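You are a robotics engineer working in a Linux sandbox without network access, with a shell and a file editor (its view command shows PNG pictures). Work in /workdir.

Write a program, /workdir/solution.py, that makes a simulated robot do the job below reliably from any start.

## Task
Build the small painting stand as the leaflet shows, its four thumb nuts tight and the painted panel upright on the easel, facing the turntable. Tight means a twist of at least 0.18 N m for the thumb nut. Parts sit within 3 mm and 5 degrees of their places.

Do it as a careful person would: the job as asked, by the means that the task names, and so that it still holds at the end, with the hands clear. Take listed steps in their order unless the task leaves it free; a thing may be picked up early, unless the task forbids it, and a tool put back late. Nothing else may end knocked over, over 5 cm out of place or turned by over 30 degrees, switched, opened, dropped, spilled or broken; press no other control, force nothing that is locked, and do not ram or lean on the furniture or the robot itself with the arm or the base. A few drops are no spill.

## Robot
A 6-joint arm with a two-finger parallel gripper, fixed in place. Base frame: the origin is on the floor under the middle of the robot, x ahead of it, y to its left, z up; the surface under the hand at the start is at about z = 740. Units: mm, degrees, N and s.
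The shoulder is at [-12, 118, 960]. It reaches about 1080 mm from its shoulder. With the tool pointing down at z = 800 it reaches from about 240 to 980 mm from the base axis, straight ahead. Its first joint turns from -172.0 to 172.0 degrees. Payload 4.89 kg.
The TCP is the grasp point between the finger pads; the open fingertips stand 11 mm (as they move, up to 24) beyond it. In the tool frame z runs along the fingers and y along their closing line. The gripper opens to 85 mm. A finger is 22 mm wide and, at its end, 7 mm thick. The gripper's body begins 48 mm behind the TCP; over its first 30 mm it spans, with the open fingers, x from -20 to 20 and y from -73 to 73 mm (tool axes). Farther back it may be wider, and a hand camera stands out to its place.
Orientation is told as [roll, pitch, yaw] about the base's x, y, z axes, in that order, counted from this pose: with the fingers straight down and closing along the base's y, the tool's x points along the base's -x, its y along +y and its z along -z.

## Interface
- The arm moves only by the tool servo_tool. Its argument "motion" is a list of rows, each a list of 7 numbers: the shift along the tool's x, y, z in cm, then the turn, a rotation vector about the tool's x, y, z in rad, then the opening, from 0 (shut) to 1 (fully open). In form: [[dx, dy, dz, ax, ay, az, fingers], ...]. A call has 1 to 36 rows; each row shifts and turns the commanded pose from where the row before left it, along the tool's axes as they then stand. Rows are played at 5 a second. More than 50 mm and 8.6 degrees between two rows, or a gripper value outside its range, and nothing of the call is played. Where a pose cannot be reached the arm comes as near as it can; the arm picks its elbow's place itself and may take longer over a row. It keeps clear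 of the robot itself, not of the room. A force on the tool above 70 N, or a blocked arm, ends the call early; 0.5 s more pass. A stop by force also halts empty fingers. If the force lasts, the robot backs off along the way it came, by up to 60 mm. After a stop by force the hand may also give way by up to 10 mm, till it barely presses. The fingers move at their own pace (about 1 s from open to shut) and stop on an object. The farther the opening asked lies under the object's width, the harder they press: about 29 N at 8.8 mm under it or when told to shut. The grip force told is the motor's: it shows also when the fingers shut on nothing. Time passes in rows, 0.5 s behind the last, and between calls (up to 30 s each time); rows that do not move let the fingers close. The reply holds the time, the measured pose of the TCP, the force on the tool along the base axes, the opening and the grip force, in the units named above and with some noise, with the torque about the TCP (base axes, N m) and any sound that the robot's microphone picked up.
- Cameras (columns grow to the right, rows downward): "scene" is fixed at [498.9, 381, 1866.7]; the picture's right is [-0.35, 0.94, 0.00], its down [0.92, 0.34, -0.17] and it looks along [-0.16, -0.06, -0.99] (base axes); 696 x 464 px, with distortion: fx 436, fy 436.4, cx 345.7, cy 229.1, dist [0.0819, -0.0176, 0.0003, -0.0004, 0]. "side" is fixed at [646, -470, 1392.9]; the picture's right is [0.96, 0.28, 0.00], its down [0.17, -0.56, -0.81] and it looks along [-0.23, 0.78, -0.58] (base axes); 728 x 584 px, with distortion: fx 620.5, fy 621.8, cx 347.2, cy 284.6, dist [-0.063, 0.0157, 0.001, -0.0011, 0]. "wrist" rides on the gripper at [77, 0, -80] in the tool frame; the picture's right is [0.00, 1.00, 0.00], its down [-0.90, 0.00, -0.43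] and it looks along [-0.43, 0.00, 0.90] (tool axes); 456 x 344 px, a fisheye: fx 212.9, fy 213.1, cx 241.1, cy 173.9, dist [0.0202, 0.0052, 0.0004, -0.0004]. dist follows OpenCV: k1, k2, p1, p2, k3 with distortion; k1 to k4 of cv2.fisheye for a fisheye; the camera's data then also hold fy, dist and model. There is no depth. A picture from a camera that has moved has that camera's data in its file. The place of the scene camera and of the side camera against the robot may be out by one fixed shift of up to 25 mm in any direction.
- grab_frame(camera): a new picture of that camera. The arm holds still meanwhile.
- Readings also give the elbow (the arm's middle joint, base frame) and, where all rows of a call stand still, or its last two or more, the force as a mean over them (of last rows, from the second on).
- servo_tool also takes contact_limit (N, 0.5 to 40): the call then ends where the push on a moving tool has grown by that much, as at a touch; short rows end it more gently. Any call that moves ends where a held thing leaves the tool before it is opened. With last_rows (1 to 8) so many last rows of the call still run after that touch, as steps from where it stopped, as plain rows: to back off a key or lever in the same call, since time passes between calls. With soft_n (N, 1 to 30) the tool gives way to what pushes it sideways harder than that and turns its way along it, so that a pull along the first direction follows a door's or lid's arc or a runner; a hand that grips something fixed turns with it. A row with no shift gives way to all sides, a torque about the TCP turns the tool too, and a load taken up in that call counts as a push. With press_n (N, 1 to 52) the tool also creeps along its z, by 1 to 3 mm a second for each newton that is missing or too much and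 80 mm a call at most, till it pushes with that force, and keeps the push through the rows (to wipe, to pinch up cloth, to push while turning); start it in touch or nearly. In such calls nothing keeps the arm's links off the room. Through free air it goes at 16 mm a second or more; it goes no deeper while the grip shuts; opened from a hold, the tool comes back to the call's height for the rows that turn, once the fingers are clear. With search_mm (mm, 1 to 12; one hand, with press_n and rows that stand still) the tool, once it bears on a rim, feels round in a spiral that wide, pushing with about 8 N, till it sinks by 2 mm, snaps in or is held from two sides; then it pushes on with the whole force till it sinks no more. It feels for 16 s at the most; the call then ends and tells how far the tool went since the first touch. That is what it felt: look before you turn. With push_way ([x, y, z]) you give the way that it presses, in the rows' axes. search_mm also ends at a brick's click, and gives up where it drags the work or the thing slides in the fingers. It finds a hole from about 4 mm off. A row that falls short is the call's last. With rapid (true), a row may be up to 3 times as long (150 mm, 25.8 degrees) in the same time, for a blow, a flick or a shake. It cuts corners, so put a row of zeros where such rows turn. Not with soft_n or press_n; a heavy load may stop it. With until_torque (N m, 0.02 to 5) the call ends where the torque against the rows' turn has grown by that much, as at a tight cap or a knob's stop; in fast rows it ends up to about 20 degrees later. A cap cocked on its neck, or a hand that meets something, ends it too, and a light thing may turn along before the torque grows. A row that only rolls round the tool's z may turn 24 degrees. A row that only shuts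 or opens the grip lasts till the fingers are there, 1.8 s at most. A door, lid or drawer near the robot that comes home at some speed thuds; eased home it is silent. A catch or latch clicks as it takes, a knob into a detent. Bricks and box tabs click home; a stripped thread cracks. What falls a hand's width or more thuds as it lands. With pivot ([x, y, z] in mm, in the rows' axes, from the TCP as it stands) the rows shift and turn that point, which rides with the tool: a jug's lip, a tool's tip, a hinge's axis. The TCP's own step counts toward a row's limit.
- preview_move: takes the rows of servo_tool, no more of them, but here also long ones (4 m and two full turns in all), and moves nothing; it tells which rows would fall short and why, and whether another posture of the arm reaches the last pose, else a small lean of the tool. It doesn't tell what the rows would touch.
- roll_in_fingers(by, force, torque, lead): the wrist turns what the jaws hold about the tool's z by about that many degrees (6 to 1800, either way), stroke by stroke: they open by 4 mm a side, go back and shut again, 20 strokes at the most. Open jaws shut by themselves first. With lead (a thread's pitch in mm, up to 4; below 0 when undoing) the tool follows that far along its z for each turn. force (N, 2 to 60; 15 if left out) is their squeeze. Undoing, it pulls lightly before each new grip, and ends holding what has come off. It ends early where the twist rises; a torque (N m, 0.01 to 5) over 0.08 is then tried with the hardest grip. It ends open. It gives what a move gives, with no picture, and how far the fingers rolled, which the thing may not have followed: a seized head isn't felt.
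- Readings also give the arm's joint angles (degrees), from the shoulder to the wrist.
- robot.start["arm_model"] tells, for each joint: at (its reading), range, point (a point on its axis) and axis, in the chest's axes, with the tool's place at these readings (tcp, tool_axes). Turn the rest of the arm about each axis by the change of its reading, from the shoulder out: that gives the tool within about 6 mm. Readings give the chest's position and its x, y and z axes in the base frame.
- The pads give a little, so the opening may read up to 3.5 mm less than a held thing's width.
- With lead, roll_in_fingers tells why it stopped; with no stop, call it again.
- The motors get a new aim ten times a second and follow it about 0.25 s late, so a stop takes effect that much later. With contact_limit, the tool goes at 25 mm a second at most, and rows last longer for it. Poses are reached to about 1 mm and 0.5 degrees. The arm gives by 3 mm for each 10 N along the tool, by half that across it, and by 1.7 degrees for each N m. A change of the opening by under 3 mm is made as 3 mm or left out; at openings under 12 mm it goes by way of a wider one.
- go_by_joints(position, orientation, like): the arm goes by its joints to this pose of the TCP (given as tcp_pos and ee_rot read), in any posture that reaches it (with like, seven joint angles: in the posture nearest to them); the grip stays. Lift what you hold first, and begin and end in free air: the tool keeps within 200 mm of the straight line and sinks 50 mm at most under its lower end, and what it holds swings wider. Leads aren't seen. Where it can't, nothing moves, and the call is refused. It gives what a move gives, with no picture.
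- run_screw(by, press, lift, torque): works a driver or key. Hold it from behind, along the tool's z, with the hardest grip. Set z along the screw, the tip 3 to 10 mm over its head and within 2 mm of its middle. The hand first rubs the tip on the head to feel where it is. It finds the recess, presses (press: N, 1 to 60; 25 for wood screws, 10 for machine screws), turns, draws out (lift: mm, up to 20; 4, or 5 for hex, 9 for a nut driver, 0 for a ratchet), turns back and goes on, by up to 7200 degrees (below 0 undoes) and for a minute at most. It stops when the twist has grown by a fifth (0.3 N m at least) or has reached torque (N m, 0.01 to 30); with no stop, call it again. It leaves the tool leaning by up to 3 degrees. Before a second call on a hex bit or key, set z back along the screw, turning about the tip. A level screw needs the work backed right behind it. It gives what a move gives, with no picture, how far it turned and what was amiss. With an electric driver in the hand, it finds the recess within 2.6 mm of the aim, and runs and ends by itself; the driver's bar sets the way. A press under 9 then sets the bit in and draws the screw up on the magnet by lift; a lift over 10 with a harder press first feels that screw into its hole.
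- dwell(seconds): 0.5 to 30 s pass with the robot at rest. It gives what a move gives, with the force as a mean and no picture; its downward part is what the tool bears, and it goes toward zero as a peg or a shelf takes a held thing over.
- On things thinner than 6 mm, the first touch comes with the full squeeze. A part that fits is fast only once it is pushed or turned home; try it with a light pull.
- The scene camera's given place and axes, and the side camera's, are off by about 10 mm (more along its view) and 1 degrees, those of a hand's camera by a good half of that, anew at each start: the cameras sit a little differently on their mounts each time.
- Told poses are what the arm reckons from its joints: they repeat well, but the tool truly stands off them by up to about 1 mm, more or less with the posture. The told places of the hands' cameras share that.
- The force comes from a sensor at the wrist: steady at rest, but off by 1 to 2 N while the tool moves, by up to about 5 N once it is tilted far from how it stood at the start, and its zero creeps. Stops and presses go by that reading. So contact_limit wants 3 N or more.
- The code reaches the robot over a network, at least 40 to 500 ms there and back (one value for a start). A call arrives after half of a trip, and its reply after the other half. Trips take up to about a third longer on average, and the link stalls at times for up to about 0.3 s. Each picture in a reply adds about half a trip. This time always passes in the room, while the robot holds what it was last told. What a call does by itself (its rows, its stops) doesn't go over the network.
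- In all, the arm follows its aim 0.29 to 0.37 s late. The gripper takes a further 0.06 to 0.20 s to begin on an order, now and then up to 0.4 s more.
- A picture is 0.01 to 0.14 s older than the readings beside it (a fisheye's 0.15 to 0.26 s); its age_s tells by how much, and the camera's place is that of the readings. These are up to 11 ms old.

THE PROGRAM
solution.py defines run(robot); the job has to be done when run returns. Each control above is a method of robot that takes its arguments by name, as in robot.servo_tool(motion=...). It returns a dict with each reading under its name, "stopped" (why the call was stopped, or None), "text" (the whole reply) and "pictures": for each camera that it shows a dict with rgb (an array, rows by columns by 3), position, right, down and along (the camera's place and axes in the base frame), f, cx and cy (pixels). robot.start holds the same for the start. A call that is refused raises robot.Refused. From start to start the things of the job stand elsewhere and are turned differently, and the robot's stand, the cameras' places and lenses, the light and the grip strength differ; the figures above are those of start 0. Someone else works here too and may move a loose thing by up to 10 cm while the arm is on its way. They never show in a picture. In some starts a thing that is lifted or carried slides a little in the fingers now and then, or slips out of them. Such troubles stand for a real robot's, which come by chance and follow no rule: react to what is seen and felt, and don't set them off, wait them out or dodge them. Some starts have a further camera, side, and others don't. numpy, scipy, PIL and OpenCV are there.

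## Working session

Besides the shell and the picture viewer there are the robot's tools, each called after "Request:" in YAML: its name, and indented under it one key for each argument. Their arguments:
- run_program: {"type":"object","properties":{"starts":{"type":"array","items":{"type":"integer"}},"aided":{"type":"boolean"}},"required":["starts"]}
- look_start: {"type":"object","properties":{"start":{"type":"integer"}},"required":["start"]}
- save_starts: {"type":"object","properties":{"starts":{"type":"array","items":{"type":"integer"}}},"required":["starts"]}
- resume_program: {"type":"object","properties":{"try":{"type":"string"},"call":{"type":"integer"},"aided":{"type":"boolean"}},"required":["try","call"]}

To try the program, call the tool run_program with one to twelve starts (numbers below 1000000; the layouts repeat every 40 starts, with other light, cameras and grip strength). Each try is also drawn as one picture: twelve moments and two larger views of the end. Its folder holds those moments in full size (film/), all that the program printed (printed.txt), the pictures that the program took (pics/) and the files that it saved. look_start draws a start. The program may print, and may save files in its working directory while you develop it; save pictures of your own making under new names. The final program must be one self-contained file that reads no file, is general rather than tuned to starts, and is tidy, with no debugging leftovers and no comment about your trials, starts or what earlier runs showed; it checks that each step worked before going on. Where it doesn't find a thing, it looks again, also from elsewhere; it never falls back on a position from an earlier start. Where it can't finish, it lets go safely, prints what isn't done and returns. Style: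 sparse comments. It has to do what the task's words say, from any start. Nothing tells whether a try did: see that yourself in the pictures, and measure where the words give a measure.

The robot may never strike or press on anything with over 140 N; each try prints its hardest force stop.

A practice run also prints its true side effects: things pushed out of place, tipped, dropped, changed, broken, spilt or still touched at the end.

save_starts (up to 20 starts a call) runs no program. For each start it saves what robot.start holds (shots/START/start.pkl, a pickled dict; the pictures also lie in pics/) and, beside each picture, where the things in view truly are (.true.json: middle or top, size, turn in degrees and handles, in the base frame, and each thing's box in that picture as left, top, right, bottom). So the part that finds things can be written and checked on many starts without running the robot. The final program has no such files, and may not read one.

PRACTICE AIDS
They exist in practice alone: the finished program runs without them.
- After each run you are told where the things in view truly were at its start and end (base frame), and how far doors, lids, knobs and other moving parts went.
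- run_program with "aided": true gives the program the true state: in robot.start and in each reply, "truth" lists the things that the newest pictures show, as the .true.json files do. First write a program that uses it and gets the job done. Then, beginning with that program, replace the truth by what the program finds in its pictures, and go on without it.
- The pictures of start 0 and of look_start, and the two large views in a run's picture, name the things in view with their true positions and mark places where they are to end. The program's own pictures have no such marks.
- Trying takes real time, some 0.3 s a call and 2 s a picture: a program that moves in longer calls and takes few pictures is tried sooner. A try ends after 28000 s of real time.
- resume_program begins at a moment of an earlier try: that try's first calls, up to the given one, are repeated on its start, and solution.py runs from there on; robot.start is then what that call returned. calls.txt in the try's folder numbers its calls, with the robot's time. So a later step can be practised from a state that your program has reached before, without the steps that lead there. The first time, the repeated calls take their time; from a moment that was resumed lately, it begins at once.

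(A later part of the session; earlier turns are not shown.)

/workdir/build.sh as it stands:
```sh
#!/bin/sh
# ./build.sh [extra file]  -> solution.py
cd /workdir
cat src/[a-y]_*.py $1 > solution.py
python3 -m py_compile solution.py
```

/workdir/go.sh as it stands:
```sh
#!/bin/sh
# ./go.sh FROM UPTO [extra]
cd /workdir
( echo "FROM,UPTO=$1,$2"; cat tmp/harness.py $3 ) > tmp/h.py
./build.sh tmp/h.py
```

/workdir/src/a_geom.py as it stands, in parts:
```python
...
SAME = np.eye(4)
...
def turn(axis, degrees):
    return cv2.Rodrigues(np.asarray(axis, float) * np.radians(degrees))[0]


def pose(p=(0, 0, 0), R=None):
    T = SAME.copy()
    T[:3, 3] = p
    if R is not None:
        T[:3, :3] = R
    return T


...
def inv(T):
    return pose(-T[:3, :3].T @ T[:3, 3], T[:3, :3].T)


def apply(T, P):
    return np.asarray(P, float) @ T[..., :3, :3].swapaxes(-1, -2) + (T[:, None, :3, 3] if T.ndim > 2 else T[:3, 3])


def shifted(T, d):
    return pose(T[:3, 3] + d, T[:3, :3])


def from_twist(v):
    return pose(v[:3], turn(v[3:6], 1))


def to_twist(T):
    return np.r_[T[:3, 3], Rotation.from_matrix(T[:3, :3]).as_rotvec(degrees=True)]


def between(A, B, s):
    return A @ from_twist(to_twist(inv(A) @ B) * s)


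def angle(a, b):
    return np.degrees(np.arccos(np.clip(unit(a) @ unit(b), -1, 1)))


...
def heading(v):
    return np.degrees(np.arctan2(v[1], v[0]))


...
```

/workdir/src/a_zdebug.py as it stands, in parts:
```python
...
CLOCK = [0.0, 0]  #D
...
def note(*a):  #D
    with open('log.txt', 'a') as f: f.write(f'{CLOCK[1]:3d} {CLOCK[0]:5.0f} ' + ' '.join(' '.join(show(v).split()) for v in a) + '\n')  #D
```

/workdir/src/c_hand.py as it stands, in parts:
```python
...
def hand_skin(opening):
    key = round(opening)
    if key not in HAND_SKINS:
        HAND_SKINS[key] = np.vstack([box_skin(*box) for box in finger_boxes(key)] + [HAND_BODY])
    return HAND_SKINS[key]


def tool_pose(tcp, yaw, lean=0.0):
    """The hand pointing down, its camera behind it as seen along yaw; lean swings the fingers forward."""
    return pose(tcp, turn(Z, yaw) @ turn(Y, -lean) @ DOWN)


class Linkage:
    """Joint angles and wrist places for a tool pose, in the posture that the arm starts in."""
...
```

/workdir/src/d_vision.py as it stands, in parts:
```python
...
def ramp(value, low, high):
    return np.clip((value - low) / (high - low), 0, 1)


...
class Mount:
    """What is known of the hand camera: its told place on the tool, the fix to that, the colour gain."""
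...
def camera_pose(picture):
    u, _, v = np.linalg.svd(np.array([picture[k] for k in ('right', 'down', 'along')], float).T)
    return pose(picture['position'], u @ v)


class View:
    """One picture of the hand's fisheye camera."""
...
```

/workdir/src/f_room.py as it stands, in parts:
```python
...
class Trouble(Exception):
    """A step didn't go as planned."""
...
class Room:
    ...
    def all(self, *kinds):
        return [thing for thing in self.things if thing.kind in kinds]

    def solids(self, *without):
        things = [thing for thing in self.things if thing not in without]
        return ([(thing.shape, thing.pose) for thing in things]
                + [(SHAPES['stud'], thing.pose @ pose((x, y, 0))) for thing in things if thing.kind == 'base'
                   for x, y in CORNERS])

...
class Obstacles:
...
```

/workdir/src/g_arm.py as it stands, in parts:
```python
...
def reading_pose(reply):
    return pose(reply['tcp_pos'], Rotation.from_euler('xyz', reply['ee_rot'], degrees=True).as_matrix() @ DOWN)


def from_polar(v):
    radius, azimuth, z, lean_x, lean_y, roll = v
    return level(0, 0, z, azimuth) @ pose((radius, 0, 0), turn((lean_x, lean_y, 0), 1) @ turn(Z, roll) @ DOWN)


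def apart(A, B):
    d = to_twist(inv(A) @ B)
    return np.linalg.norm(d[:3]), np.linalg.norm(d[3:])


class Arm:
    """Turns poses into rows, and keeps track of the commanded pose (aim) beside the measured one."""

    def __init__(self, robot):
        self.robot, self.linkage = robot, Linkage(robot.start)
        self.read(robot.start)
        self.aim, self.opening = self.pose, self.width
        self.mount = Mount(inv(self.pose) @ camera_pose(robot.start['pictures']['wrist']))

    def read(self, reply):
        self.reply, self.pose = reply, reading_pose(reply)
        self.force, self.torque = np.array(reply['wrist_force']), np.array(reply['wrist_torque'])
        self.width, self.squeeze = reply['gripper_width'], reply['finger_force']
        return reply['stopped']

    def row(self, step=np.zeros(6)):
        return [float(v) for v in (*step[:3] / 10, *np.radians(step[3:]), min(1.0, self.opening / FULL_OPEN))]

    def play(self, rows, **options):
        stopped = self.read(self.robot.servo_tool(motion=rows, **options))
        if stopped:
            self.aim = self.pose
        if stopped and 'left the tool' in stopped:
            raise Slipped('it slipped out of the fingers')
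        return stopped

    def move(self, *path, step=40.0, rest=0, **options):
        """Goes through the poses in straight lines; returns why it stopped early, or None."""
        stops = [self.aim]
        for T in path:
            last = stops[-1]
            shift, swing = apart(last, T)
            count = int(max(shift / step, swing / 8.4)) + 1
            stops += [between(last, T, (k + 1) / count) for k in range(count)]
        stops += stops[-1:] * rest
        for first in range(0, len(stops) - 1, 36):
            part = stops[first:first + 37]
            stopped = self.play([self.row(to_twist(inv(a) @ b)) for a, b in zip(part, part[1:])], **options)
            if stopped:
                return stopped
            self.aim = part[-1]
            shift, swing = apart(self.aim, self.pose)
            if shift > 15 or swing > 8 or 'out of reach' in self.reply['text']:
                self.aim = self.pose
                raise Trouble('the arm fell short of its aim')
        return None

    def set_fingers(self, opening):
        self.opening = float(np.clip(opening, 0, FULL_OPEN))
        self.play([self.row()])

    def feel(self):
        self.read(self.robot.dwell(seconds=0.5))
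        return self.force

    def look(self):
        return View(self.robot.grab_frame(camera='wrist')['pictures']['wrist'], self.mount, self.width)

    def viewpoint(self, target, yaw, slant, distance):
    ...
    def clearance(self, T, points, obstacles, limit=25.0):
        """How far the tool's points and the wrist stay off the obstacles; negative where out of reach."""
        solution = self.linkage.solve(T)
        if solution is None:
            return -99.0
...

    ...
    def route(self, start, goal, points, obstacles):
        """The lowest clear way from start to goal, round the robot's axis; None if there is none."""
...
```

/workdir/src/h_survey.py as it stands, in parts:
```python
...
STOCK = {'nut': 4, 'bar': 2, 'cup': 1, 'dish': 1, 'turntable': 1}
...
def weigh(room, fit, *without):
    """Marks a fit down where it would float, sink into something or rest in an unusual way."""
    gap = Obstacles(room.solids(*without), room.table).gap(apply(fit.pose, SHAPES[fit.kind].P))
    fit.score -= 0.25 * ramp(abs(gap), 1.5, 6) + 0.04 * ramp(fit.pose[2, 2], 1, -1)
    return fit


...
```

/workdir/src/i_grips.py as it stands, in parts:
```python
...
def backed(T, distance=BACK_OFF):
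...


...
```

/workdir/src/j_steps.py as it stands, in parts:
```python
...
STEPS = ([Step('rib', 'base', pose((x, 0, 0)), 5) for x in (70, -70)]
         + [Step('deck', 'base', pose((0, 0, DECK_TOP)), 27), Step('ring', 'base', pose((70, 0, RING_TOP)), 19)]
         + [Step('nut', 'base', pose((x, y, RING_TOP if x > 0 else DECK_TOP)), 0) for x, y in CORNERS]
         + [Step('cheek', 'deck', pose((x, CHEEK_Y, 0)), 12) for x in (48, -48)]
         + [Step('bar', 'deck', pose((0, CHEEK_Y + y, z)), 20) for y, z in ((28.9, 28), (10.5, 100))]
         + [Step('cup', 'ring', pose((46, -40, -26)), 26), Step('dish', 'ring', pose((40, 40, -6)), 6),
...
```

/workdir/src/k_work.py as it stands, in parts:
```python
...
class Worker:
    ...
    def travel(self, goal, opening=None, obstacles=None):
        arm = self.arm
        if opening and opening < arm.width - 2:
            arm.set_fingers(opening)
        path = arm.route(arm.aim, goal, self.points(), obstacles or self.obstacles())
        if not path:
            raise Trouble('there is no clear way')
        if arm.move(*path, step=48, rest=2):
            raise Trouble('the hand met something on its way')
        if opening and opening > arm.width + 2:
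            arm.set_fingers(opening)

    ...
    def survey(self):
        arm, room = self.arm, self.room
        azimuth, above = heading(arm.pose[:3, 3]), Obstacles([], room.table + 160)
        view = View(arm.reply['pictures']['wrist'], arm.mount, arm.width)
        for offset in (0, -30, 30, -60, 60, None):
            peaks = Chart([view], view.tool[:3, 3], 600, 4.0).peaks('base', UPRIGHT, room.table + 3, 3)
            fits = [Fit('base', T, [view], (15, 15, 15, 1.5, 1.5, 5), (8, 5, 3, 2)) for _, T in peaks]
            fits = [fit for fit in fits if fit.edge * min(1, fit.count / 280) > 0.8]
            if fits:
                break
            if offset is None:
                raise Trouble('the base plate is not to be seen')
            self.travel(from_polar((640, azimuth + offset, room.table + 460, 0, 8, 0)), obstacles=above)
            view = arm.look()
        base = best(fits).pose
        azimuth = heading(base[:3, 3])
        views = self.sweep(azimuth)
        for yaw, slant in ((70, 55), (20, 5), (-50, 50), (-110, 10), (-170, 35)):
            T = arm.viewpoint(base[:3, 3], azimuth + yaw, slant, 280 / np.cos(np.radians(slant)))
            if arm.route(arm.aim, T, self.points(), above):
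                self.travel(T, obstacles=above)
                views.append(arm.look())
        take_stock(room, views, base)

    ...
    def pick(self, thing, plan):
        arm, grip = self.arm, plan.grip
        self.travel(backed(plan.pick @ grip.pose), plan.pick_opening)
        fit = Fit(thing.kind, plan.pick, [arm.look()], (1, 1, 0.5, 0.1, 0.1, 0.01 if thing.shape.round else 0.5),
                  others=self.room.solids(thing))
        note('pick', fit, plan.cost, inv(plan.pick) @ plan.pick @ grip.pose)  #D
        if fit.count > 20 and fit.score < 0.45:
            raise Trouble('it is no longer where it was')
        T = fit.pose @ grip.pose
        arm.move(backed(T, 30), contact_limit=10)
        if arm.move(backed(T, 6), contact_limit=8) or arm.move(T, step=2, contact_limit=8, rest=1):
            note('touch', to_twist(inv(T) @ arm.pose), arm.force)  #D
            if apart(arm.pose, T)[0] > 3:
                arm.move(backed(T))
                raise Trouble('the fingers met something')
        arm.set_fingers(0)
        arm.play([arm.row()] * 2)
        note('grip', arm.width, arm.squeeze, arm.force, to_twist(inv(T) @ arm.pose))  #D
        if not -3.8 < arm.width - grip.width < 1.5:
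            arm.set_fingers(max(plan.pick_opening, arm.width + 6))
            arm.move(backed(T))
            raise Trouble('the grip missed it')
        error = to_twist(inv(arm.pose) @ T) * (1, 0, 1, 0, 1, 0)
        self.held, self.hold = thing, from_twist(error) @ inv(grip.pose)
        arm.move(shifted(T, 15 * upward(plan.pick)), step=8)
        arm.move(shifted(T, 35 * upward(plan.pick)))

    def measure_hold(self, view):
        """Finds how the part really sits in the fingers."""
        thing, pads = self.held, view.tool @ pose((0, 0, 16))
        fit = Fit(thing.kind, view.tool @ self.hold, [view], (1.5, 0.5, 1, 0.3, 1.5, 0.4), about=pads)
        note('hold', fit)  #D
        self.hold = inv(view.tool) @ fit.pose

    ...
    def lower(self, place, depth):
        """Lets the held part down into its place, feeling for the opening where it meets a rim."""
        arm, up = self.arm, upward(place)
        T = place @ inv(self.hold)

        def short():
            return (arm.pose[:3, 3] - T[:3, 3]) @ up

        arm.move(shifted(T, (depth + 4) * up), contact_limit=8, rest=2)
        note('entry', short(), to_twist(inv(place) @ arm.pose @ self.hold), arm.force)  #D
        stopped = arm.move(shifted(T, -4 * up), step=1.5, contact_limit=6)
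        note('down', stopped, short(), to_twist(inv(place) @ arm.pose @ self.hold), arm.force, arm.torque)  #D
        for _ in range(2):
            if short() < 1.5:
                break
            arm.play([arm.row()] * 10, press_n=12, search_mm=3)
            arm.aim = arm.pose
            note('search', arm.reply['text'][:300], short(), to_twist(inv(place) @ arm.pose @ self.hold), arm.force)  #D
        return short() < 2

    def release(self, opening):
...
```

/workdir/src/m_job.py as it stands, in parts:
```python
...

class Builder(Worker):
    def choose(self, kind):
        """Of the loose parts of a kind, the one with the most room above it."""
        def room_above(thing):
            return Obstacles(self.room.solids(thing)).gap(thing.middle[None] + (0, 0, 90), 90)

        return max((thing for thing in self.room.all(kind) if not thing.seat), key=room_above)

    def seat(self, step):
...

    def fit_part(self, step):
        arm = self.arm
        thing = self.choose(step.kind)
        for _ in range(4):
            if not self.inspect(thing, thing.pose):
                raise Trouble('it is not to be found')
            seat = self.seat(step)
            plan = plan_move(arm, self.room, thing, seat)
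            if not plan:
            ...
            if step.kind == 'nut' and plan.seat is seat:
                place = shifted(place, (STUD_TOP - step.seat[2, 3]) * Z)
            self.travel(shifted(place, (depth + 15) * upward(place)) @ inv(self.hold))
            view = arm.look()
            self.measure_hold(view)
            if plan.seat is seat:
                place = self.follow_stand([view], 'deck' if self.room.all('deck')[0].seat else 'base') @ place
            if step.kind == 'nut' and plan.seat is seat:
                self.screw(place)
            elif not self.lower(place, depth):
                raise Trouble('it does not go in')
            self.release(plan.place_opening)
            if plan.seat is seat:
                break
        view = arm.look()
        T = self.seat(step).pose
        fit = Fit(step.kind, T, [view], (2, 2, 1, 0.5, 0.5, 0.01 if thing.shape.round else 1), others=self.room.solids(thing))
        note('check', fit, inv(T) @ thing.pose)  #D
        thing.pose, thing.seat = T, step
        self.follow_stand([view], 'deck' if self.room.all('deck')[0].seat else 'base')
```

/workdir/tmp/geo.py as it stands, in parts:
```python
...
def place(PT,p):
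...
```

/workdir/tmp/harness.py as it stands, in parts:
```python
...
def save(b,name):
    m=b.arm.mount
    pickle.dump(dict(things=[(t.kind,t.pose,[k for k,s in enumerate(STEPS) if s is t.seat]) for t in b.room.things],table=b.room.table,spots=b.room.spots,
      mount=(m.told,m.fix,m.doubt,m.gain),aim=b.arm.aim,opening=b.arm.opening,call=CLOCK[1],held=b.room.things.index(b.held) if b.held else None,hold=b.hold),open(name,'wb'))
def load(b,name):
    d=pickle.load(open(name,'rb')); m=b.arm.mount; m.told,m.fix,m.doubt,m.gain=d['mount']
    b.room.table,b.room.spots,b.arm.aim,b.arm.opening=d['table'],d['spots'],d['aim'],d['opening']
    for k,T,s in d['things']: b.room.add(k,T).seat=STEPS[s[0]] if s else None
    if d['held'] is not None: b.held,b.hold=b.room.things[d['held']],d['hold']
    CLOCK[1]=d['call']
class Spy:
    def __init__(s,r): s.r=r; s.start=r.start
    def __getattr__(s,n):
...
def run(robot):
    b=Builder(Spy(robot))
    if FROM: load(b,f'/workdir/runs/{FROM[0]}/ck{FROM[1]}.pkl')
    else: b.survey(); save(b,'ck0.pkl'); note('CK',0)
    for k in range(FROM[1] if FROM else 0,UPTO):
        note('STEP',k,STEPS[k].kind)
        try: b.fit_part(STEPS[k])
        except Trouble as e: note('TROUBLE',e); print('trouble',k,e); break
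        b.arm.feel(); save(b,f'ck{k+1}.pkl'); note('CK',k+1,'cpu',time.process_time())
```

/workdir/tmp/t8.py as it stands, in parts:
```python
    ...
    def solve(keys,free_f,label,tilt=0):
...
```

```bash
cd /workdir && cat > tmp/exp7.py <<'EOF'
import pickle
def run(robot):
    a=Arm(robot); log=[(a.aim,a.pose,a.reply['joint angles'])]; rng=np.random.default_rng(1); az=heading(a.pose[:3,3])
    while len(log)<50:
        T=from_polar((rng.uniform(420,800),az+rng.uniform(-30,30),rng.uniform(1000,1100),*(rng.uniform(-30,30,2)*(len(log)%2)),rng.uniform(-150,130)))
        p=a.linkage.solve(T) and a.route(a.aim,T,hand_skin(85),Obstacles([],900))
        if p: a.move(*p,step=48,rest=2); log.append((a.aim,a.pose,a.reply['joint angles']))
    pickle.dump(log,open('tour.pkl','wb'))
EOF
./build.sh tmp/exp7.py
cat > tmp/t10.py <<'EOF'
exec(open('/workdir/tmp/dev.py').read())
from scipy.optimize import least_squares
for f in sorted(glob.glob('/workdir/runs/018_*/tour.pkl')):
    log=pickle.load(open(f,'rb')); c=pose(log[0][0][:3,3])
    def res(x,mask):
        x=x*mask; A=c@from_twist(x[:6])@inv(c); return np.array([to_twist(inv(pose(R=t[:3,:3])@SAME)@SAME)*0+np.r_[(A@a@from_twist(x[6:]))[:3,3]-t[:3,3],to_twist(pose(R=(A@a@from_twist(x[6:]))[:3,:3]@t[:3,:3].T))[3:]] for a,t,q in log])
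    for mask in (np.zeros(12),np.r_[np.ones(6),np.zeros(6)],np.r_[np.ones(9),np.zeros(3)],np.ones(12)):
        s=least_squares(lambda x:(res(x,mask)*[1,1,1,3,3,3]).ravel(),np.zeros(12)); r=res(s.x,mask); print(f[14:26],s.x*mask,'rms',np.sqrt((r**2).mean(0)))
EOF
```

```text
(no output)
```

Request:
run_program:
  starts: [21,1]

```text
start 21: the program ran to its end; ended at 181 s after 49 calls; force stops 0; side effects: none; picture: runs/018_start21/film.png
truly, at the start (base frame, mm): steel base plate middle [506.0, 508.0, 772.0], turned 69.0 degrees; truss rib middle [513.0, 261.0, 768.0], turned -44.0 degrees; truss rib middle [542.0, 233.0, 768.0], turned -44.0 degrees; deck plate middle [296.0, 631.0, 758.0], turned -45.0 degrees; ring arm middle [781.0, 196.0, 757.0], turned -43.0 degrees; easel cheek middle [575.0, 210.0, 812.0], turned -44.0 degrees; easel cheek middle [604.0, 182.0, 812.0], turned -44.0 degrees; cross bar middle [707.0, 397.0, 751.0], turned -44.0 degrees; cross bar middle [663.0, 331.0, 762.0], turned -44.0 degrees; small turntable middle [141.0, 707.0, 754.0], turned -50.0 degrees; rinse cup middle [274.0, 870.0, 766.0], turned 75.0 degrees; palette dish middle [362.0, 837.0, 749.0], turned 42.0 degrees; painted panel middle [695.0, 364.0, 834.0], turned -44.0 degrees; thumb nut middle [92.0, 623.0, 760.0], turned -26.0 degrees; thumb nut middle [60.0, 563.0, 748.0], turned -176.0 degrees; thumb nut middle [183.0, 767.0, 760.0], turned 92.0 degrees
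truly, at the end (base frame, mm): steel base plate middle [506.0, 508.0, 772.0], turned 69.0 degrees; truss rib middle [513.0, 261.0, 768.0], turned -44.0 degrees; truss rib middle [542.0, 233.0, 768.0], turned -44.0 degrees; deck plate middle [296.0, 631.0, 758.0], turned -45.0 degrees; ring arm middle [781.0, 196.0, 757.0], turned -43.0 degrees; easel cheek middle [575.0, 210.0, 812.0], turned -44.0 degrees; easel cheek middle [604.0, 182.0, 812.0], turned -44.0 degrees; cross bar middle [707.0, 397.0, 751.0], turned -44.0 degrees; cross bar middle [663.0, 331.0, 762.0], turned -44.0 degrees; small turntable middle [141.0, 707.0, 754.0], turned -50.0 degrees; rinse cup middle [274.0, 870.0, 766.0], turned 75.0 degrees; palette dish middle [362.0, 837.0, 749.0], turned 42.0 degrees; painted panel middle [695.0, 364.0, 834.0], turned -44.0 degrees; thumb nut middle [92.0, 623.0, 760.0], turned -26.0 degrees; thumb nut middle [60.0, 563.0, 748.0], turned -176.0 degrees; thumb nut middle [183.0, 767.0, 760.0], turned 92.0 degrees

start 1: the program ran to its end; ended at 185 s after 49 calls; force stops 0; side effects: none; picture: runs/018_start1/film.png
truly, at the start (base frame, mm): steel base plate middle [348.0, 407.0, 772.0], turned 132.0 degrees; truss rib middle [448.0, 267.0, 768.0], turned -45.0 degrees; truss rib middle [476.0, 238.0, 768.0], turned -45.0 degrees; deck plate middle [233.0, 607.0, 758.0], turned -53.0 degrees; ring arm middle [627.0, 117.0, 757.0], turned -47.0 degrees; easel cheek middle [508.0, 214.0, 812.0], turned -45.0 degrees; easel cheek middle [537.0, 186.0, 812.0], turned -45.0 degrees; cross bar middle [602.0, 509.0, 751.0], turned 169.0 degrees; cross bar middle [506.0, 463.0, 751.0], turned 140.0 degrees; small turntable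 middle [133.0, 460.0, 750.0], turned -94.0 degrees; rinse cup middle [223.0, 907.0, 766.0], turned -149.0 degrees; palette dish middle [322.0, 792.0, 749.0], turned -114.0 degrees; painted panel middle [632.0, 366.0, 834.0], turned -45.0 degrees; thumb nut middle [78.0, 817.0, 753.0], turned 45.0 degrees; thumb nut middle [149.0, 776.0, 760.0], turned 95.0 degrees; thumb nut middle [75.0, 498.0, 748.0], turned 47.0 degrees
truly, at the end (base frame, mm): steel base plate middle [348.0, 407.0, 772.0], turned 132.0 degrees; truss rib middle [448.0, 267.0, 768.0], turned -45.0 degrees; truss rib middle [476.0, 238.0, 768.0], turned -45.0 degrees; deck plate middle [233.0, 607.0, 758.0], turned -53.0 degrees; ring arm middle [627.0, 117.0, 757.0], turned -47.0 degrees; easel cheek middle [508.0, 214.0, 812.0], turned -45.0 degrees; easel cheek middle [537.0, 186.0, 812.0], turned -45.0 degrees; cross bar middle [602.0, 509.0, 751.0], turned 169.0 degrees; cross bar middle [506.0, 463.0, 751.0], turned 140.0 degrees; small turntable middle [133.0, 460.0, 750.0], turned -94.0 degrees; rinse cup middle [223.0, 907.0, 766.0], turned -149.0 degrees; palette dish middle [322.0, 792.0, 749.0], turned -114.0 degrees; painted panel middle [632.0, 366.0, 834.0], turned -45.0 degrees; thumb nut middle [78.0, 817.0, 753.0], turned 45.0 degrees; thumb nut middle [149.0, 776.0, 760.0], turned 95.0 degrees; thumb nut middle [75.0, 498.0, 748.0], turned 47.0 degrees
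```

```bash
cd /workdir && python3 tmp/t10.py
```

```text
018_start1/t [0. 0. 0. 0. 0. 0. 0. 0. 0. 0. 0. 0.] rms [0.64 0.47 0.64 0.15 0.13 0.16]
018_start1/t [ 0.4   0.12  0.54 -0.07 -0.02 -0.11  0.    0.    0.    0.    0.    0.  ] rms [0.32 0.35 0.36 0.13 0.13 0.12]
018_start1/t [ 0.38  0.12  0.68 -0.07 -0.02 -0.11 -0.05 -0.04  0.14  0.    0.    0.  ] rms [0.31 0.35 0.36 0.13 0.13 0.12]
018_start1/t [ 0.38  0.13  0.67 -0.07 -0.02 -0.11 -0.05 -0.04  0.13 -0.    0.01 -0.01] rms [0.31 0.35 0.36 0.13 0.13 0.12]
018_start21/ [0. 0. 0. 0. 0. 0. 0. 0. 0. 0. 0. 0.] rms [0.47 0.31 0.35 0.11 0.11 0.13]
018_start21/ [ 0.27  0.05  0.13 -0.02 -0.01  0.02  0.    0.    0.    0.    0.    0.  ] rms [0.39 0.31 0.31 0.11 0.11 0.13]
018_start21/ [ 0.27  0.06  0.13 -0.02 -0.01  0.01  0.   -0.05 -0.    0.    0.    0.  ] rms [0.38 0.31 0.31 0.11 0.11 0.13]
018_start21/ [ 0.28  0.07  0.11 -0.02 -0.01  0.    0.   -0.05 -0.03 -0.01 -0.03 -0.03] rms [0.38 0.3  0.31 0.11 0.1  0.13]
```

```bash
cd /workdir
python3 - <<'EOF'
import sys; sys.path.insert(0,'tmp'); from ed import sub
f='g_arm.py'
sub(f,'''    """Turns poses into rows, and keeps track of the commanded pose (aim) beside the measured one."""

    def __init__(self, robot):
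        self.robot, self.linkage = robot, Linkage(robot.start)
        self.read(robot.start)
        self.aim, self.opening = self.pose, self.width
        self.mount = Mount(inv(self.pose) @ camera_pose(robot.start['pictures']['wrist']))

    def read(self, reply):
        self.reply, self.pose = reply, reading_pose(reply)
''','''    """Turns poses into rows, and keeps track of the commanded pose (aim) beside the measured one."""

    def __init__(self, robot):
        self.robot, self.linkage, self.offset = robot, Linkage(robot.start), SAME
        self.read(robot.start)
        self.aim, self.opening, self.aim_known = self.pose, self.width, False
        self.mount = Mount(inv(self.pose) @ camera_pose(robot.start['pictures']['wrist']))

    def read(self, reply):
        self.reply, self.pose = reply, reading_pose(reply) @ self.offset
''')
sub(f,'''        if stopped:
            self.aim = self.pose
        if stopped and''','''        if stopped or 'press_n' in options or 'soft_n' in options:
            self.aim, self.aim_known = self.pose, False
        if stopped and''')
sub(f,'''            part = stops[first:first + 37]
            stopped = self.play([self.row(to_twist(inv(a) @ b)) for a, b in zip(part, part[1:])], **options)
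''','''            part = stops[first:first + 37]
            told = [T @ inv(self.offset) for T in part]
            stopped = self.play([self.row(to_twist(inv(a) @ b)) for a, b in zip(told, told[1:])], **options)
''')
sub(f,'''                self.aim = self.pose
                raise Trouble('the arm fell short of its aim')
        return None
''','''                self.aim, self.aim_known = self.pose, False
                raise Trouble('the arm fell short of its aim')
        return None

    def roll(self, degrees, step=22.0, rest=0, **options):
        count = int(np.ceil(abs(degrees) / step))
        self.aim, self.aim_known = self.aim @ pose(R=turn(Z, degrees)), False
        return self.play([self.row(np.r_[0, 0, 0, Z * degrees / count])] * count + [self.row()] * rest, **options)

    def renew_aim(self):
        """Makes the commanded pose known again, by ordering the arm to where it stands."""
        if not self.aim_known or apart(self.aim, self.pose)[0] > 2:
            self.aim, reply = self.pose, self.reply
            try:
                self.read(self.robot.go_by_joints(position=reply['tcp_pos'], orientation=reply['ee_rot'],
                                                  like=reply['joint angles']))
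            except self.robot.Refused:
                return
            self.aim_known = True

    def find_axis(self):
        """The told TCP lies a little off the hand's axis, and so goes round it as the hand rolls."""
        poses, way = [self.pose], np.sign(self.reply['joint angles'][6]) or 1
        for degrees in (80, 80, -80, -80):
            self.roll(-way * degrees, rest=2)
            poses.append(self.pose)
        A = np.vstack([np.c_[T[:3, :2], -np.eye(3)] for T in poses])
        x, y = np.linalg.lstsq(A, -np.hstack([T[:3, 3] for T in poses]), rcond=None)[0][:2]
        self.offset = pose((x, y, 0))
        self.mount.told = inv(self.offset) @ self.mount.told
        self.read(self.reply)
        note('axis', x, y, self.reply['joint angles'])  #D
''')
f='h_survey.py'
sub(f,"    fit.score -= 0.25 * ramp(abs(gap), 1.5, 6) + 0.04 * ramp(fit.pose[2, 2], 1, -1)\n",
"    fit.score -= 0.2 * ramp(abs(gap), 2, 7) * (fit.kind in STOCK) + 0.04 * ramp(fit.pose[2, 2], 1, -1)\n")
f='k_work.py'
sub(f,"""        arm = self.arm
        if opening and opening < arm.width - 2:""","""        arm = self.arm
        arm.renew_aim()
        if opening and opening < arm.width - 2:""")
sub(f,"""        for offset in (0, -30, 30, -60, 60, None):""","""        arm.find_axis()
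        for offset in (0, -30, 30, -60, 60, None):""")
sub(f,"(1.5, 0.5, 1, 0.3, 1.5, 0.4), about=pads)","(1.5, 0.7, 1, 0.3, 1.5, 0.4), (6, 4, 3, 2, 1.5), about=pads)")
sub(f,"""            arm.aim = arm.pose
            note('search', arm.reply['text'][:300], short()""","""            note('search', said(arm.reply), short()""")
sub(f,"note('down', stopped, short()","note('down', bool(stopped), short()")
sub(f,"note('pick', fit, plan.cost, inv(plan.pick) @ plan.pick @ grip.pose)","note('pick', fit, plan.cost, grip.pose)")
sub('m_job.py',"""    def fit_part(self, step):""","""    def screw(self, place):
        arm = self.arm
        T = place @ inv(self.hold)

        def state():
            return to_twist(inv(place) @ arm.pose @ self.hold)[:3], arm.force, arm.torque * 10, arm.width, arm.reply['joint angles'][6]

        arm.move(shifted(T, 4 * Z), contact_limit=8, rest=2)
        note('entry', *state())
        stopped = arm.move(shifted(T, -8 * Z), step=1.5, contact_limit=5)
        note('down', bool(stopped), *state())
        for _ in range(6):
            arm.read(arm.robot.roll_in_fingers(by=1080, torque=0.28, lead=1.25))
            note('roll', said(arm.reply), *state())
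            arm.look()
            if 'twist' in said(arm.reply): break
        arm.aim, arm.aim_known = arm.pose, False

    def fit_part(self, step):""")
s=open('src/a_zdebug.py').read()
s+="""def said(r): return ' '.join(l for l in r['text'].split('\\n') if not l.startswith(('time','tcp_','ee_','wrist_','gripper_','finger_','joint','elbow','chest','mean f')))[:330]  #D\n"""
open('src/a_zdebug.py','w').write(s)
s=open('tmp/harness.py').read()
s=s.replace("s.r=r; s.start=r.start","s.r=r; s.start=r.start; s.Refused=r.Refused").replace("aim=b.arm.aim,","aim=b.arm.aim,offset=b.arm.offset,").replace("    CLOCK[1]=d['call']","    CLOCK[1]=d['call']; b.arm.offset=d['offset']; b.arm.read(b.arm.reply)")
open('tmp/harness.py','w').write(s)
EOF
cat > lg.sh <<'EOF'
#!/bin/sh
# ./lg.sh run [pattern]
grep -v -E "^ *[0-9]+ +[0-9]+ (board|ring|rack|rib|cheek|panel|turntable|cup|dish|bar|nut) " /workdir/runs/$1/log.txt | grep -E "${2:-.}" | sed 's/-0\. /0 /g; s/\. / /g; s/\[ /[/g; s/^ *//' | cut -c1-${3:-460}
EOF
chmod +x lg.sh; ./go.sh None 5
```

```text
(no output)
```

Request:
run_program:
  starts: [15,21]

```text
start 15: the program ran to its end; ended at 480 s after 157 calls; force stops 0; side effects: none; picture: runs/019_start15/film.png
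truly, at the start (base frame, mm): steel base plate middle [595.0, 41.0, 772.0], turned -163.0 degrees; truss rib middle [385.0, -133.0, 768.0], turned -90.0 degrees; truss rib middle [386.0, -173.0, 768.0], turned -90.0 degrees; deck plate middle [496.0, 298.0, 758.0], turned -88.0 degrees; ring arm middle [504.0, -346.0, 757.0], turned -86.0 degrees; easel cheek middle [392.0, -213.0, 812.0], turned -90.0 degrees; easel cheek middle [392.0, -253.0, 812.0], turned -90.0 degrees; cross bar middle [380.0, -71.0, 751.0], turned 31.0 degrees; cross bar middle [658.0, -276.0, 751.0], turned 102.0 degrees; small turntable middle [457.0, 461.0, 754.0], turned -94.0 degrees; rinse cup middle [626.0, 450.0, 778.0], turned -97.0 degrees; palette dish middle [699.0, 277.0, 749.0], turned -120.0 degrees; painted panel middle [586.0, -192.0, 834.0], turned -90.0 degrees; thumb nut middle [356.0, 171.0, 748.0], turned -139.0 degrees; thumb nut middle [644.0, 359.0, 748.0], turned 105.0 degrees; thumb nut middle [286.0, 479.0, 753.0], turned 93.0 degrees
truly, at the end (base frame, mm): steel base plate middle [594.0, 41.0, 772.0], turned -163.0 degrees; truss rib middle [527.0, 22.0, 762.0], turned -163.0 degrees; truss rib middle [662.0, 61.0, 761.0], turned 17.0 degrees; deck plate middle [595.0, 41.0, 785.0], turned -163.0 degrees; ring arm middle [498.0, 12.0, 792.0], turned -163.0 degrees; easel cheek middle [392.0, -214.0, 812.0], turned -90.0 degrees; easel cheek middle [392.0, -254.0, 812.0], turned -90.0 degrees; cross bar middle [380.0, -71.0, 751.0], turned 31.0 degrees; cross bar middle [658.0, -276.0, 751.0], turned 102.0 degrees; small turntable middle [457.0, 461.0, 754.0], turned -94.0 degrees; rinse cup middle [626.0, 450.0, 778.0], turned -97.0 degrees; palette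 dish middle [699.0, 277.0, 749.0], turned -120.0 degrees; painted panel middle [594.0, -193.0, 834.0], turned -90.0 degrees; thumb nut middle [553.0, -65.0, 798.0], turned -6.0 degrees; thumb nut middle [644.0, 359.0, 748.0], turned 105.0 degrees; thumb nut middle [286.0, 479.0, 753.0], turned 93.0 degrees

start 21: the program ran to its end; ended at 238 s after 101 calls; force stops 0; side effects: stand deck is still touched; picture: runs/019_start21/film.png
truly, at the start (base frame, mm): steel base plate middle [506.0, 508.0, 772.0], turned 69.0 degrees; truss rib middle [513.0, 261.0, 768.0], turned -44.0 degrees; truss rib middle [542.0, 233.0, 768.0], turned -44.0 degrees; deck plate middle [296.0, 631.0, 758.0], turned -45.0 degrees; ring arm middle [781.0, 196.0, 757.0], turned -43.0 degrees; easel cheek middle [575.0, 210.0, 812.0], turned -44.0 degrees; easel cheek middle [604.0, 182.0, 812.0], turned -44.0 degrees; cross bar middle [707.0, 397.0, 751.0], turned -44.0 degrees; cross bar middle [663.0, 331.0, 762.0], turned -44.0 degrees; small turntable middle [141.0, 707.0, 754.0], turned -50.0 degrees; rinse cup middle [274.0, 870.0, 766.0], turned 75.0 degrees; palette dish middle [362.0, 837.0, 749.0], turned 42.0 degrees; painted panel middle [695.0, 364.0, 834.0], turned -44.0 degrees; thumb nut middle [92.0, 623.0, 760.0], turned -26.0 degrees; thumb nut middle [60.0, 563.0, 748.0], turned -176.0 degrees; thumb nut middle [183.0, 767.0, 760.0], turned 92.0 degrees
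truly, at the end (base frame, mm): steel base plate middle [506.0, 508.0, 772.0], turned 69.0 degrees; truss rib middle [530.0, 574.0, 761.0], turned -111.0 degrees; truss rib middle [481.0, 443.0, 761.0], turned -111.0 degrees; deck plate middle [508.0, 515.0, 805.0], turned 72.0 degrees; ring arm middle [781.0, 196.0, 757.0], turned -43.0 degrees; easel cheek middle [575.0, 210.0, 812.0], turned -44.0 degrees; easel cheek middle [604.0, 182.0, 812.0], turned -44.0 degrees; cross bar middle [707.0, 397.0, 751.0], turned -44.0 degrees; cross bar middle [663.0, 331.0, 762.0], turned -44.0 degrees; small turntable middle [141.0, 707.0, 754.0], turned -50.0 degrees; rinse cup middle [274.0, 870.0, 766.0], turned 75.0 degrees; palette dish middle [362.0, 837.0, 749.0], turned 42.0 degrees; painted panel middle [695.0, 364.0, 834.0], turned -44.0 degrees; thumb nut middle [92.0, 623.0, 760.0], turned -26.0 degrees; thumb nut middle [60.0, 563.0, 748.0], turned -176.0 degrees; thumb nut middle [183.0, 767.0, 760.0], turned 92.0 degrees
trouble 2 it does not go in
```

```bash
cd /workdir && ./lg.sh 019_start21 "axis|hold|entry|down|search|roll|TROUB|check|STEP|CK|inspect nut"; ./lg.sh 019_start15 "axis|hold|entry|down|search|roll|TROUB|STEP|CK|inspect nut" 250
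```

```text
4     8 axis -0.05 0.08 [0.1, -0.7, 0.0, 103.0, 102.4, 90.0, 0.1]
31    52 CK 0
31    52 STEP 0 rib
47   114 hold <[531 577 769.4 -0.8 -0.1 69.3] d[-0.3 0.5 0 0 -0.8 -0.1] e0.38 c0.00 s0.19 n67>
48   115 entry 8.02 [0 0.2 8 -0.1 0 0 ] [-0.5 0.2 0 ]
49   117 down True 5.02 [-0.3 0.1 5 -0.2 0 0 ] [-0.3 0 1 ] [0 0 -0.]
50   122 search the tool went since the first touch: [1.3, -1.6, -5.2] stopped in row 10: it sank and bears again, or is held from two sides; the commanded pose is now the measured one -0.28 [-1.4 -1.9 -0.3 -0.8 0.2 0.1] [-0.4 -1.3 1.3]
53   124 check <[531.8 575.5 750.9 -0.1 0.9 69.2] d[0.3 -0.5 -0.3 -0.9 0.2 -0.1] e1.00 c0.20 s0.60 n136> [-1.4 -1.9 -0.3 -0.8 0.2 0.1]
54   126 CK 1 cpu 52.22
54   126 STEP 1 rib
72   155 hold <[481.1 445.4 771.7 0 -0.1 69.2] d[0.2 0.5 0.1 0 0 0.1] e0.36 c0.00 s0.18 n43>
73   157 entry 9.43 [0.2 0.2 9.5 -0.1 -0.1 0 ] [-0.7 -0.2 -0.4]
74   159 down True 4.83 [0.3 0.2 4.9 0 -0.1 0 ] [-0.3 -0.2 0.5] [0.1 0 0 ]
75   168 search the tool went since the first touch: [0.9, -0.7, -4.9] stopped in row 10: it sank and bears again, or is held from two sides; the commanded pose is now the measured one -0.07 [-1.2 -0.8 -0.2 0.2 1.5 -0.2] [-0.6 -0.6 1.6]
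78   170 check <[482.3 444.6 751 0 1 69 ] d[0.4 -0.3 -0.4 -1 0.4 -0.2] e0.75 c0.32 s0.53 n89> [-1.2 -0.8 -0.2 0.2 1.5 -0.2]
79   172 CK 2 cpu 56.18
79   172 STEP 2 deck
97   200 hold <[508.7 510.5 827.1 -0.1 -0.2 69 ] d[0.4 2.4 -0.2 -0.1 -0.1 -0.1] e0.87 c0.79 s0.83 n278>
98   202 entry 30.71 [0.2 -0.6 30.7 -0.1 0 -0.2] [-0.5 0 -3.4]
99   204 down True 26.71 [0.3 -0.6 26.7 0 -0.4 -0.2] [-0.4 -0.7 -1.5] [0.2 0.1 0.1]
100   221 search the tool went since the first touch: [-4.1, 1.5, -2.1] 23.91 [0.1 3.8 23.8 1.6 0.1 2.5] [-3.5 -0.3 7 ]
101   238 search the tool went since the first touch: [2.4, 1.5, -0.2] 23.70 [2.5 2.2 23.6 1.7 -0.1 3.2] [-3.8 0.1 6.3]
101   238 TROUBLE it does not go in
4     8 axis 0.06 -0.04 [-15.6, 2.5, 0.0, 95.4, 98.0, 89.9, -15.4]
27    44 CK 0
27    44 STEP 0 rib
44   108 hold <[526.6 19.1 771.9 0.8 0 17 ] d[-0.3 -1.8 -0.6 0 0.8 -0.2] e1.00 c0.08 s0.54 n53>
45   110 entry 9.05 [0.3 -0.3 9.1 0 0 -0.1] [0.1 -0.1 -0.4]
46   112 down True 5.25 [0.8 -0.3 5.3 0.2 -0.1 -0.1] [0.3 0.1 0.6] [0.1 0.1 0 ]
47   117 search the tool went since the first touch: [-2.7, 0.6, -5.1] stopped in row 10: it sank and bears again, or is held from two sides; the commanded pose is now the measured one -0.35 [-1.6 0.7 -0.4 -0.4 -0.1 0.1] [0.2 0.2 0.5]
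51   121 CK 1 cpu 54.11
51   121 STEP 1 rib
69   152 hold <[661.5 59.2 771.6 0.6 0.1 16.6] d[0 -1.7 -0.6 0 0.6 -0.2] e1.00 c0.06 s0.53 n70>
70   154 entry 8.37 [0 0.3 8.2 -0.2 0 0 ] [0.2 -0.1 -0.4]
71   156 down True 4.87 [0.2 0.4 5.1 0.3 0 0 ] [0.1 0.2 -0.2] [-0.1 0 0 ]
72   161 search the tool went since the first touch: [-2.3, 1.1, -5.0] stopped in row 10: it sank and bears again, or is held from two sides; the commanded pose is now the measured one -0.24 [-1.7 1.9 -0.3 0 0.1 0.1] [0.4 0 0.8]
76   165 CK 2 cpu 57.96
76   165 STEP 2 deck
94   193 hold <[594.5 37.8 826.3 -0.1 0 -163.2] d[-0.7 -1.6 -0.1 0 0.2 -0.1] e0.97 c0.71 s0.84 n221>
95   195 entry 31.26 [0.9 -0.1 31.3 -0.1 -0.1 0.2] [0.2 -0.2 -3.7]
96   200 down True -0.14 [0.6 -0.1 -0.1 -0.1 -0.1 0.1] [-0.4 0.1 -3.6] [-0.1 0 -0.1]
100   204 CK 3 cpu 60.07
100   204 STEP 3 ring
118   235 hold <[528.4 17.8 824.1 -0.3 -0.1 -163.2] d[-0.2 -1.6 0.4 -0.1 0.3 -0.1] e0.85 c0.55 s0.70 n180>
119   237 entry 23.17 [-0.2 -0.2 23.2 -0.1 0.1 0.1] [0.3 -0.1 -1.4]
120   238 down True 18.97 [-0.4 -0.2 19 -0.2 0.1 0.1] [0.2 0.4 0.2] [0.1 0 -0.1]
121   244 search the tool went since the first touch: [-3.1, 0.5, -19.2] stopped in row 10: it sank and bears again, or is held from two sides; the commanded pose is now the measured one -0.23 [2.7 -1.5 -0.2 -0.1 -0.2 0.1] [-0.1 -0.1 0.4]
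125   248 CK 4 cpu 62.58
125   248 STEP 4 nut
131   257 inspect nut <[355.4 169.6 740.7 0 0 0 ] d[0 0.1 0 0 0 0 ] e0.93 c0.56 s0.74 n210>
143   279 hold <[555.7 -69.5 816.6 -1.2 -0.2 76.6] d[-1.9 -1.7 1 0 -1.3 0 ] e0.94 c0.39 s0.66 n44>
144   281 entry [-0.1 -0.2 4.2] [-0.1 0.1 0 ] [-0.2 -0.4 -0.1] 25.60 -9.60
145   284 down True [-0.5 0.2 -6.4] [-0.1 0 0.4] [-0.7 0.1 -0.3] 25.20 -9.60
146   348 roll fingers rolled: 1060.0 strokes: 7 [2.1 5.7 -9.4] [0.1 0.1 -0.2] [-0.6 0 -0.3] 38.40 150.10
148   410 roll fingers rolled: 900.0 strokes: 6 [2.1 5.6 -11.9] [-0.1 0.1 -0.4] [-0.1 -0.1 -0.4] 38.40 150.10
150   449 roll fingers rolled: 259.0 strokes: 4 stopped: it turns too hard, or the strokes slip, at about 0.19 N m [-0.4 4.6 -13.1] [-0.2 0.1 -0.3] [-0.1 -0.5 -0.3] 38.40 88.40
152   476 roll fingers rolled: 82.0 strokes: 3 stopped: the twist at the wrist rose to the torque asked for [-0.9 0.8 -13.6] [0 0 -0.7] [0 -0.1 -0.5] 38.40 0.40
157   480 CK 5 cpu 65.47
```

```bash
cd /workdir
python3 - <<'EOF'
import sys; sys.path.insert(0,'tmp'); from ed import sub
f='g_arm.py'
s=open('src/'+f).read()
a=s.index("    def find_axis"); b=s.index("    def set_fingers")
s=s[:a]+s[b:]
s=s.replace("self.robot, self.linkage, self.offset = robot, Linkage(robot.start), SAME","self.robot, self.linkage = robot, Linkage(robot.start)").replace("reading_pose(reply) @ self.offset","reading_pose(reply)")
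s=s.replace("            told = [T @ inv(self.offset) for T in part]\n","").replace("zip(told, told[1:])","zip(part, part[1:])")
a=s.index("    def roll("); b=s.index("    def renew_aim")
s=s[:a]+'''    def rolling(self, degrees, step=23.0):
        count = int(np.ceil(abs(degrees) / step))
        return [self.row(np.r_[0, 0, 0, Z * degrees / count])] * count

'''+s[b:]
s=s.replace('''        return View(self.robot.grab_frame(camera='wrist')['pictures']['wrist'], self.mount, self.width)
''','''        picture = self.robot.grab_frame(camera='wrist')['pictures']['wrist']
        self.pictures += 1
        note('told', to_twist(inv(self.mount.told) @ inv(self.pose) @ camera_pose(picture)))  #D
        self.mount.told = between(self.mount.told, inv(self.pose) @ camera_pose(picture), 1 / self.pictures)
        return View(picture, self.mount, self.width)
''').replace("self.aim, self.opening, self.aim_known = self.pose, self.width, False","self.aim, self.aim_known, self.opening, self.pictures = self.pose, False, self.width, 0")
open('src/'+f,'w').write(s)
sub('k_work.py',"        arm.find_axis()\n","")
s=open('src/m_job.py').read()
a=s.index("    def screw("); b=s.index("    def fit_part")
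s=s[:a]+'''    def sweep_of(self, nut):
        """The tool's pose at the start of the widest clear stroke round a nut, and that stroke's angle."""
        arm = self.arm
        T = tool_pose(apply(nut.pose, (0, 0, NUT_GRIP)), heading(nut.pose[:3, 3]))
        last_joint = arm.linkage.solve(T)[0][5]
        around = Obstacles(self.room.solids(*self.room.all('base', 'deck', 'ring', 'nut', 'rib')))
        poses = [T @ pose(R=turn(Z, q - last_joint)) for q in range(-160, 161, 10)]
        runs = itertools.groupby(poses, lambda U: arm.clearance(U, hand_skin(NUT_OPENING), around) > 14)
        widest = max((list(run) for clear, run in runs if clear), key=len, default=[])
        if len(widest) < 4:
            raise Trouble('there is no room to turn it')
        return widest[0], 10 * (len(widest) - 1)

    def reach_nut(self, nut):
        """Puts the open fingers round a nut on its stud; returns the angle of a stroke."""
        T, stroke = self.sweep_of(nut)
        self.travel(backed(T, 40), NUT_OPENING)
        if self.arm.move(T, contact_limit=8, rest=1):
            raise Trouble('the fingers met something')
        return stroke

    def stroke(self, nut, degrees, torque, step=23.0):
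        """Grips the nut, turns it and goes back; returns how far it turned and whether it took the torque."""
        arm, start = self.arm, self.arm.aim
        arm.set_fingers(0)
        before = arm.reply['joint angles'][6]
        if abs(arm.width - 25.5) > 2.5:
            raise Trouble('the fingers missed it')
        note('shut', arm.width, arm.force, arm.torque * 10)  #D
        tight = arm.play([arm.row(np.r_[Z, 0, 0, 0])] + arm.rolling(degrees, step) + [arm.row()], until_torque=torque)
        turned = arm.reply['joint angles'][6] - before
        note('turn', turned, said(arm.reply)[:90], arm.force, arm.torque * 10, arm.width)  #D
        nut.pose = shifted(nut.pose, -Z * PITCH * turned / 360)
        arm.set_fingers(NUT_OPENING)
        arm.play(arm.rolling(-turned) + [arm.row(np.r_[Z * (PITCH * turned / 360 - 1), 0, 0, 0])])
        arm.aim = arm.pose if tight else shifted(start, -Z * PITCH * turned / 360)
        if tight:
            arm.move(shifted(start, -Z * PITCH * turned / 360))
        return turned, bool(tight)

    def run_down(self, nut, place, seat):
        """Sets the held nut on its stud and spins it down until it nearly bears."""
        arm = self.arm
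        T = place @ inv(self.hold)
        arm.move(shifted(T, 4 * Z), contact_limit=8, rest=2)
        stopped = arm.move(shifted(T, -9 * Z), step=1.5, contact_limit=5)
        note('down', bool(stopped), to_twist(inv(place) @ arm.pose @ self.hold), arm.force)
        height = (arm.pose @ self.hold)[2, 3]
        self.held, nut.pose = None, pose(np.r_[place[:2, 3], height])
        arm.set_fingers(NUT_OPENING)
        arm.move(backed(arm.aim, 40), rest=1)
        stroke = self.reach_nut(nut)
        while nut.pose[2, 3] > seat[2, 3] + 0.9:
            turned, tight = self.stroke(nut, min(stroke, (nut.pose[2, 3] - seat[2, 3] - 0.7) / PITCH * 360), 0.1)
            if tight:
                break
        arm.move(backed(arm.aim), rest=2)

    def tighten(self):
        arm = self.arm
        nuts = sorted(self.room.all('nut'), key=lambda nut: [s is nut.seat for s in STEPS].index(True))
        for torque in (0.08, 0.26, 0.26):
            for nut in (nuts[k] for k in (3, 0, 1, 2)):
                stroke, total = self.reach_nut(nut), 0
                for _ in range(6):
                    turned, tight = self.stroke(nut, min(stroke, 200 if torque < 0.1 else 100), torque, 6 if torque < 0.1 else 3)
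                    total += turned
                    if tight:
                        break
                arm.move(backed(arm.aim, 40), rest=1)
                note('TIGHT', torque, total, [t for t in arm.reply.get('truth', []) if 'nut' in t['name']][:0])

'''+s[b:]
s=s.replace("""                self.screw(place)
            elif not self.lower(place, depth):
                raise Trouble('it does not go in')
            self.release(plan.place_opening)
""","""                self.run_down(thing, place, seat.pose)
            elif not self.lower(place, depth):
                raise Trouble('it does not go in')
            else:
                self.release(plan.place_opening)
""").replace("class Builder(Worker):","PITCH, NUT_GRIP, NUT_OPENING = 1.0, 28.4, 36\n\n\nclass Builder(Worker):")
open('src/m_job.py','w').write(s)
s=open('tmp/harness.py').read()
s=s.replace("offset=b.arm.offset,","").replace("; b.arm.offset=d['offset']; b.arm.read(b.arm.reply)","; b.arm.pictures=20")
s=s.replace("        try: b.fit_part(STEPS[k])","        try:\n            if k==8: b.tighten(); b.arm.feel(); save(b,'ck8t.pkl'); note('CK8t'); r=robot.grab_frame(camera='scene'); open('truth.txt','w').write(str(r.get('truth')))\n            b.fit_part(STEPS[k])")
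open('tmp/harness.py','w').write(s)
EOF
./go.sh None 16
```

```text
(no output)
```

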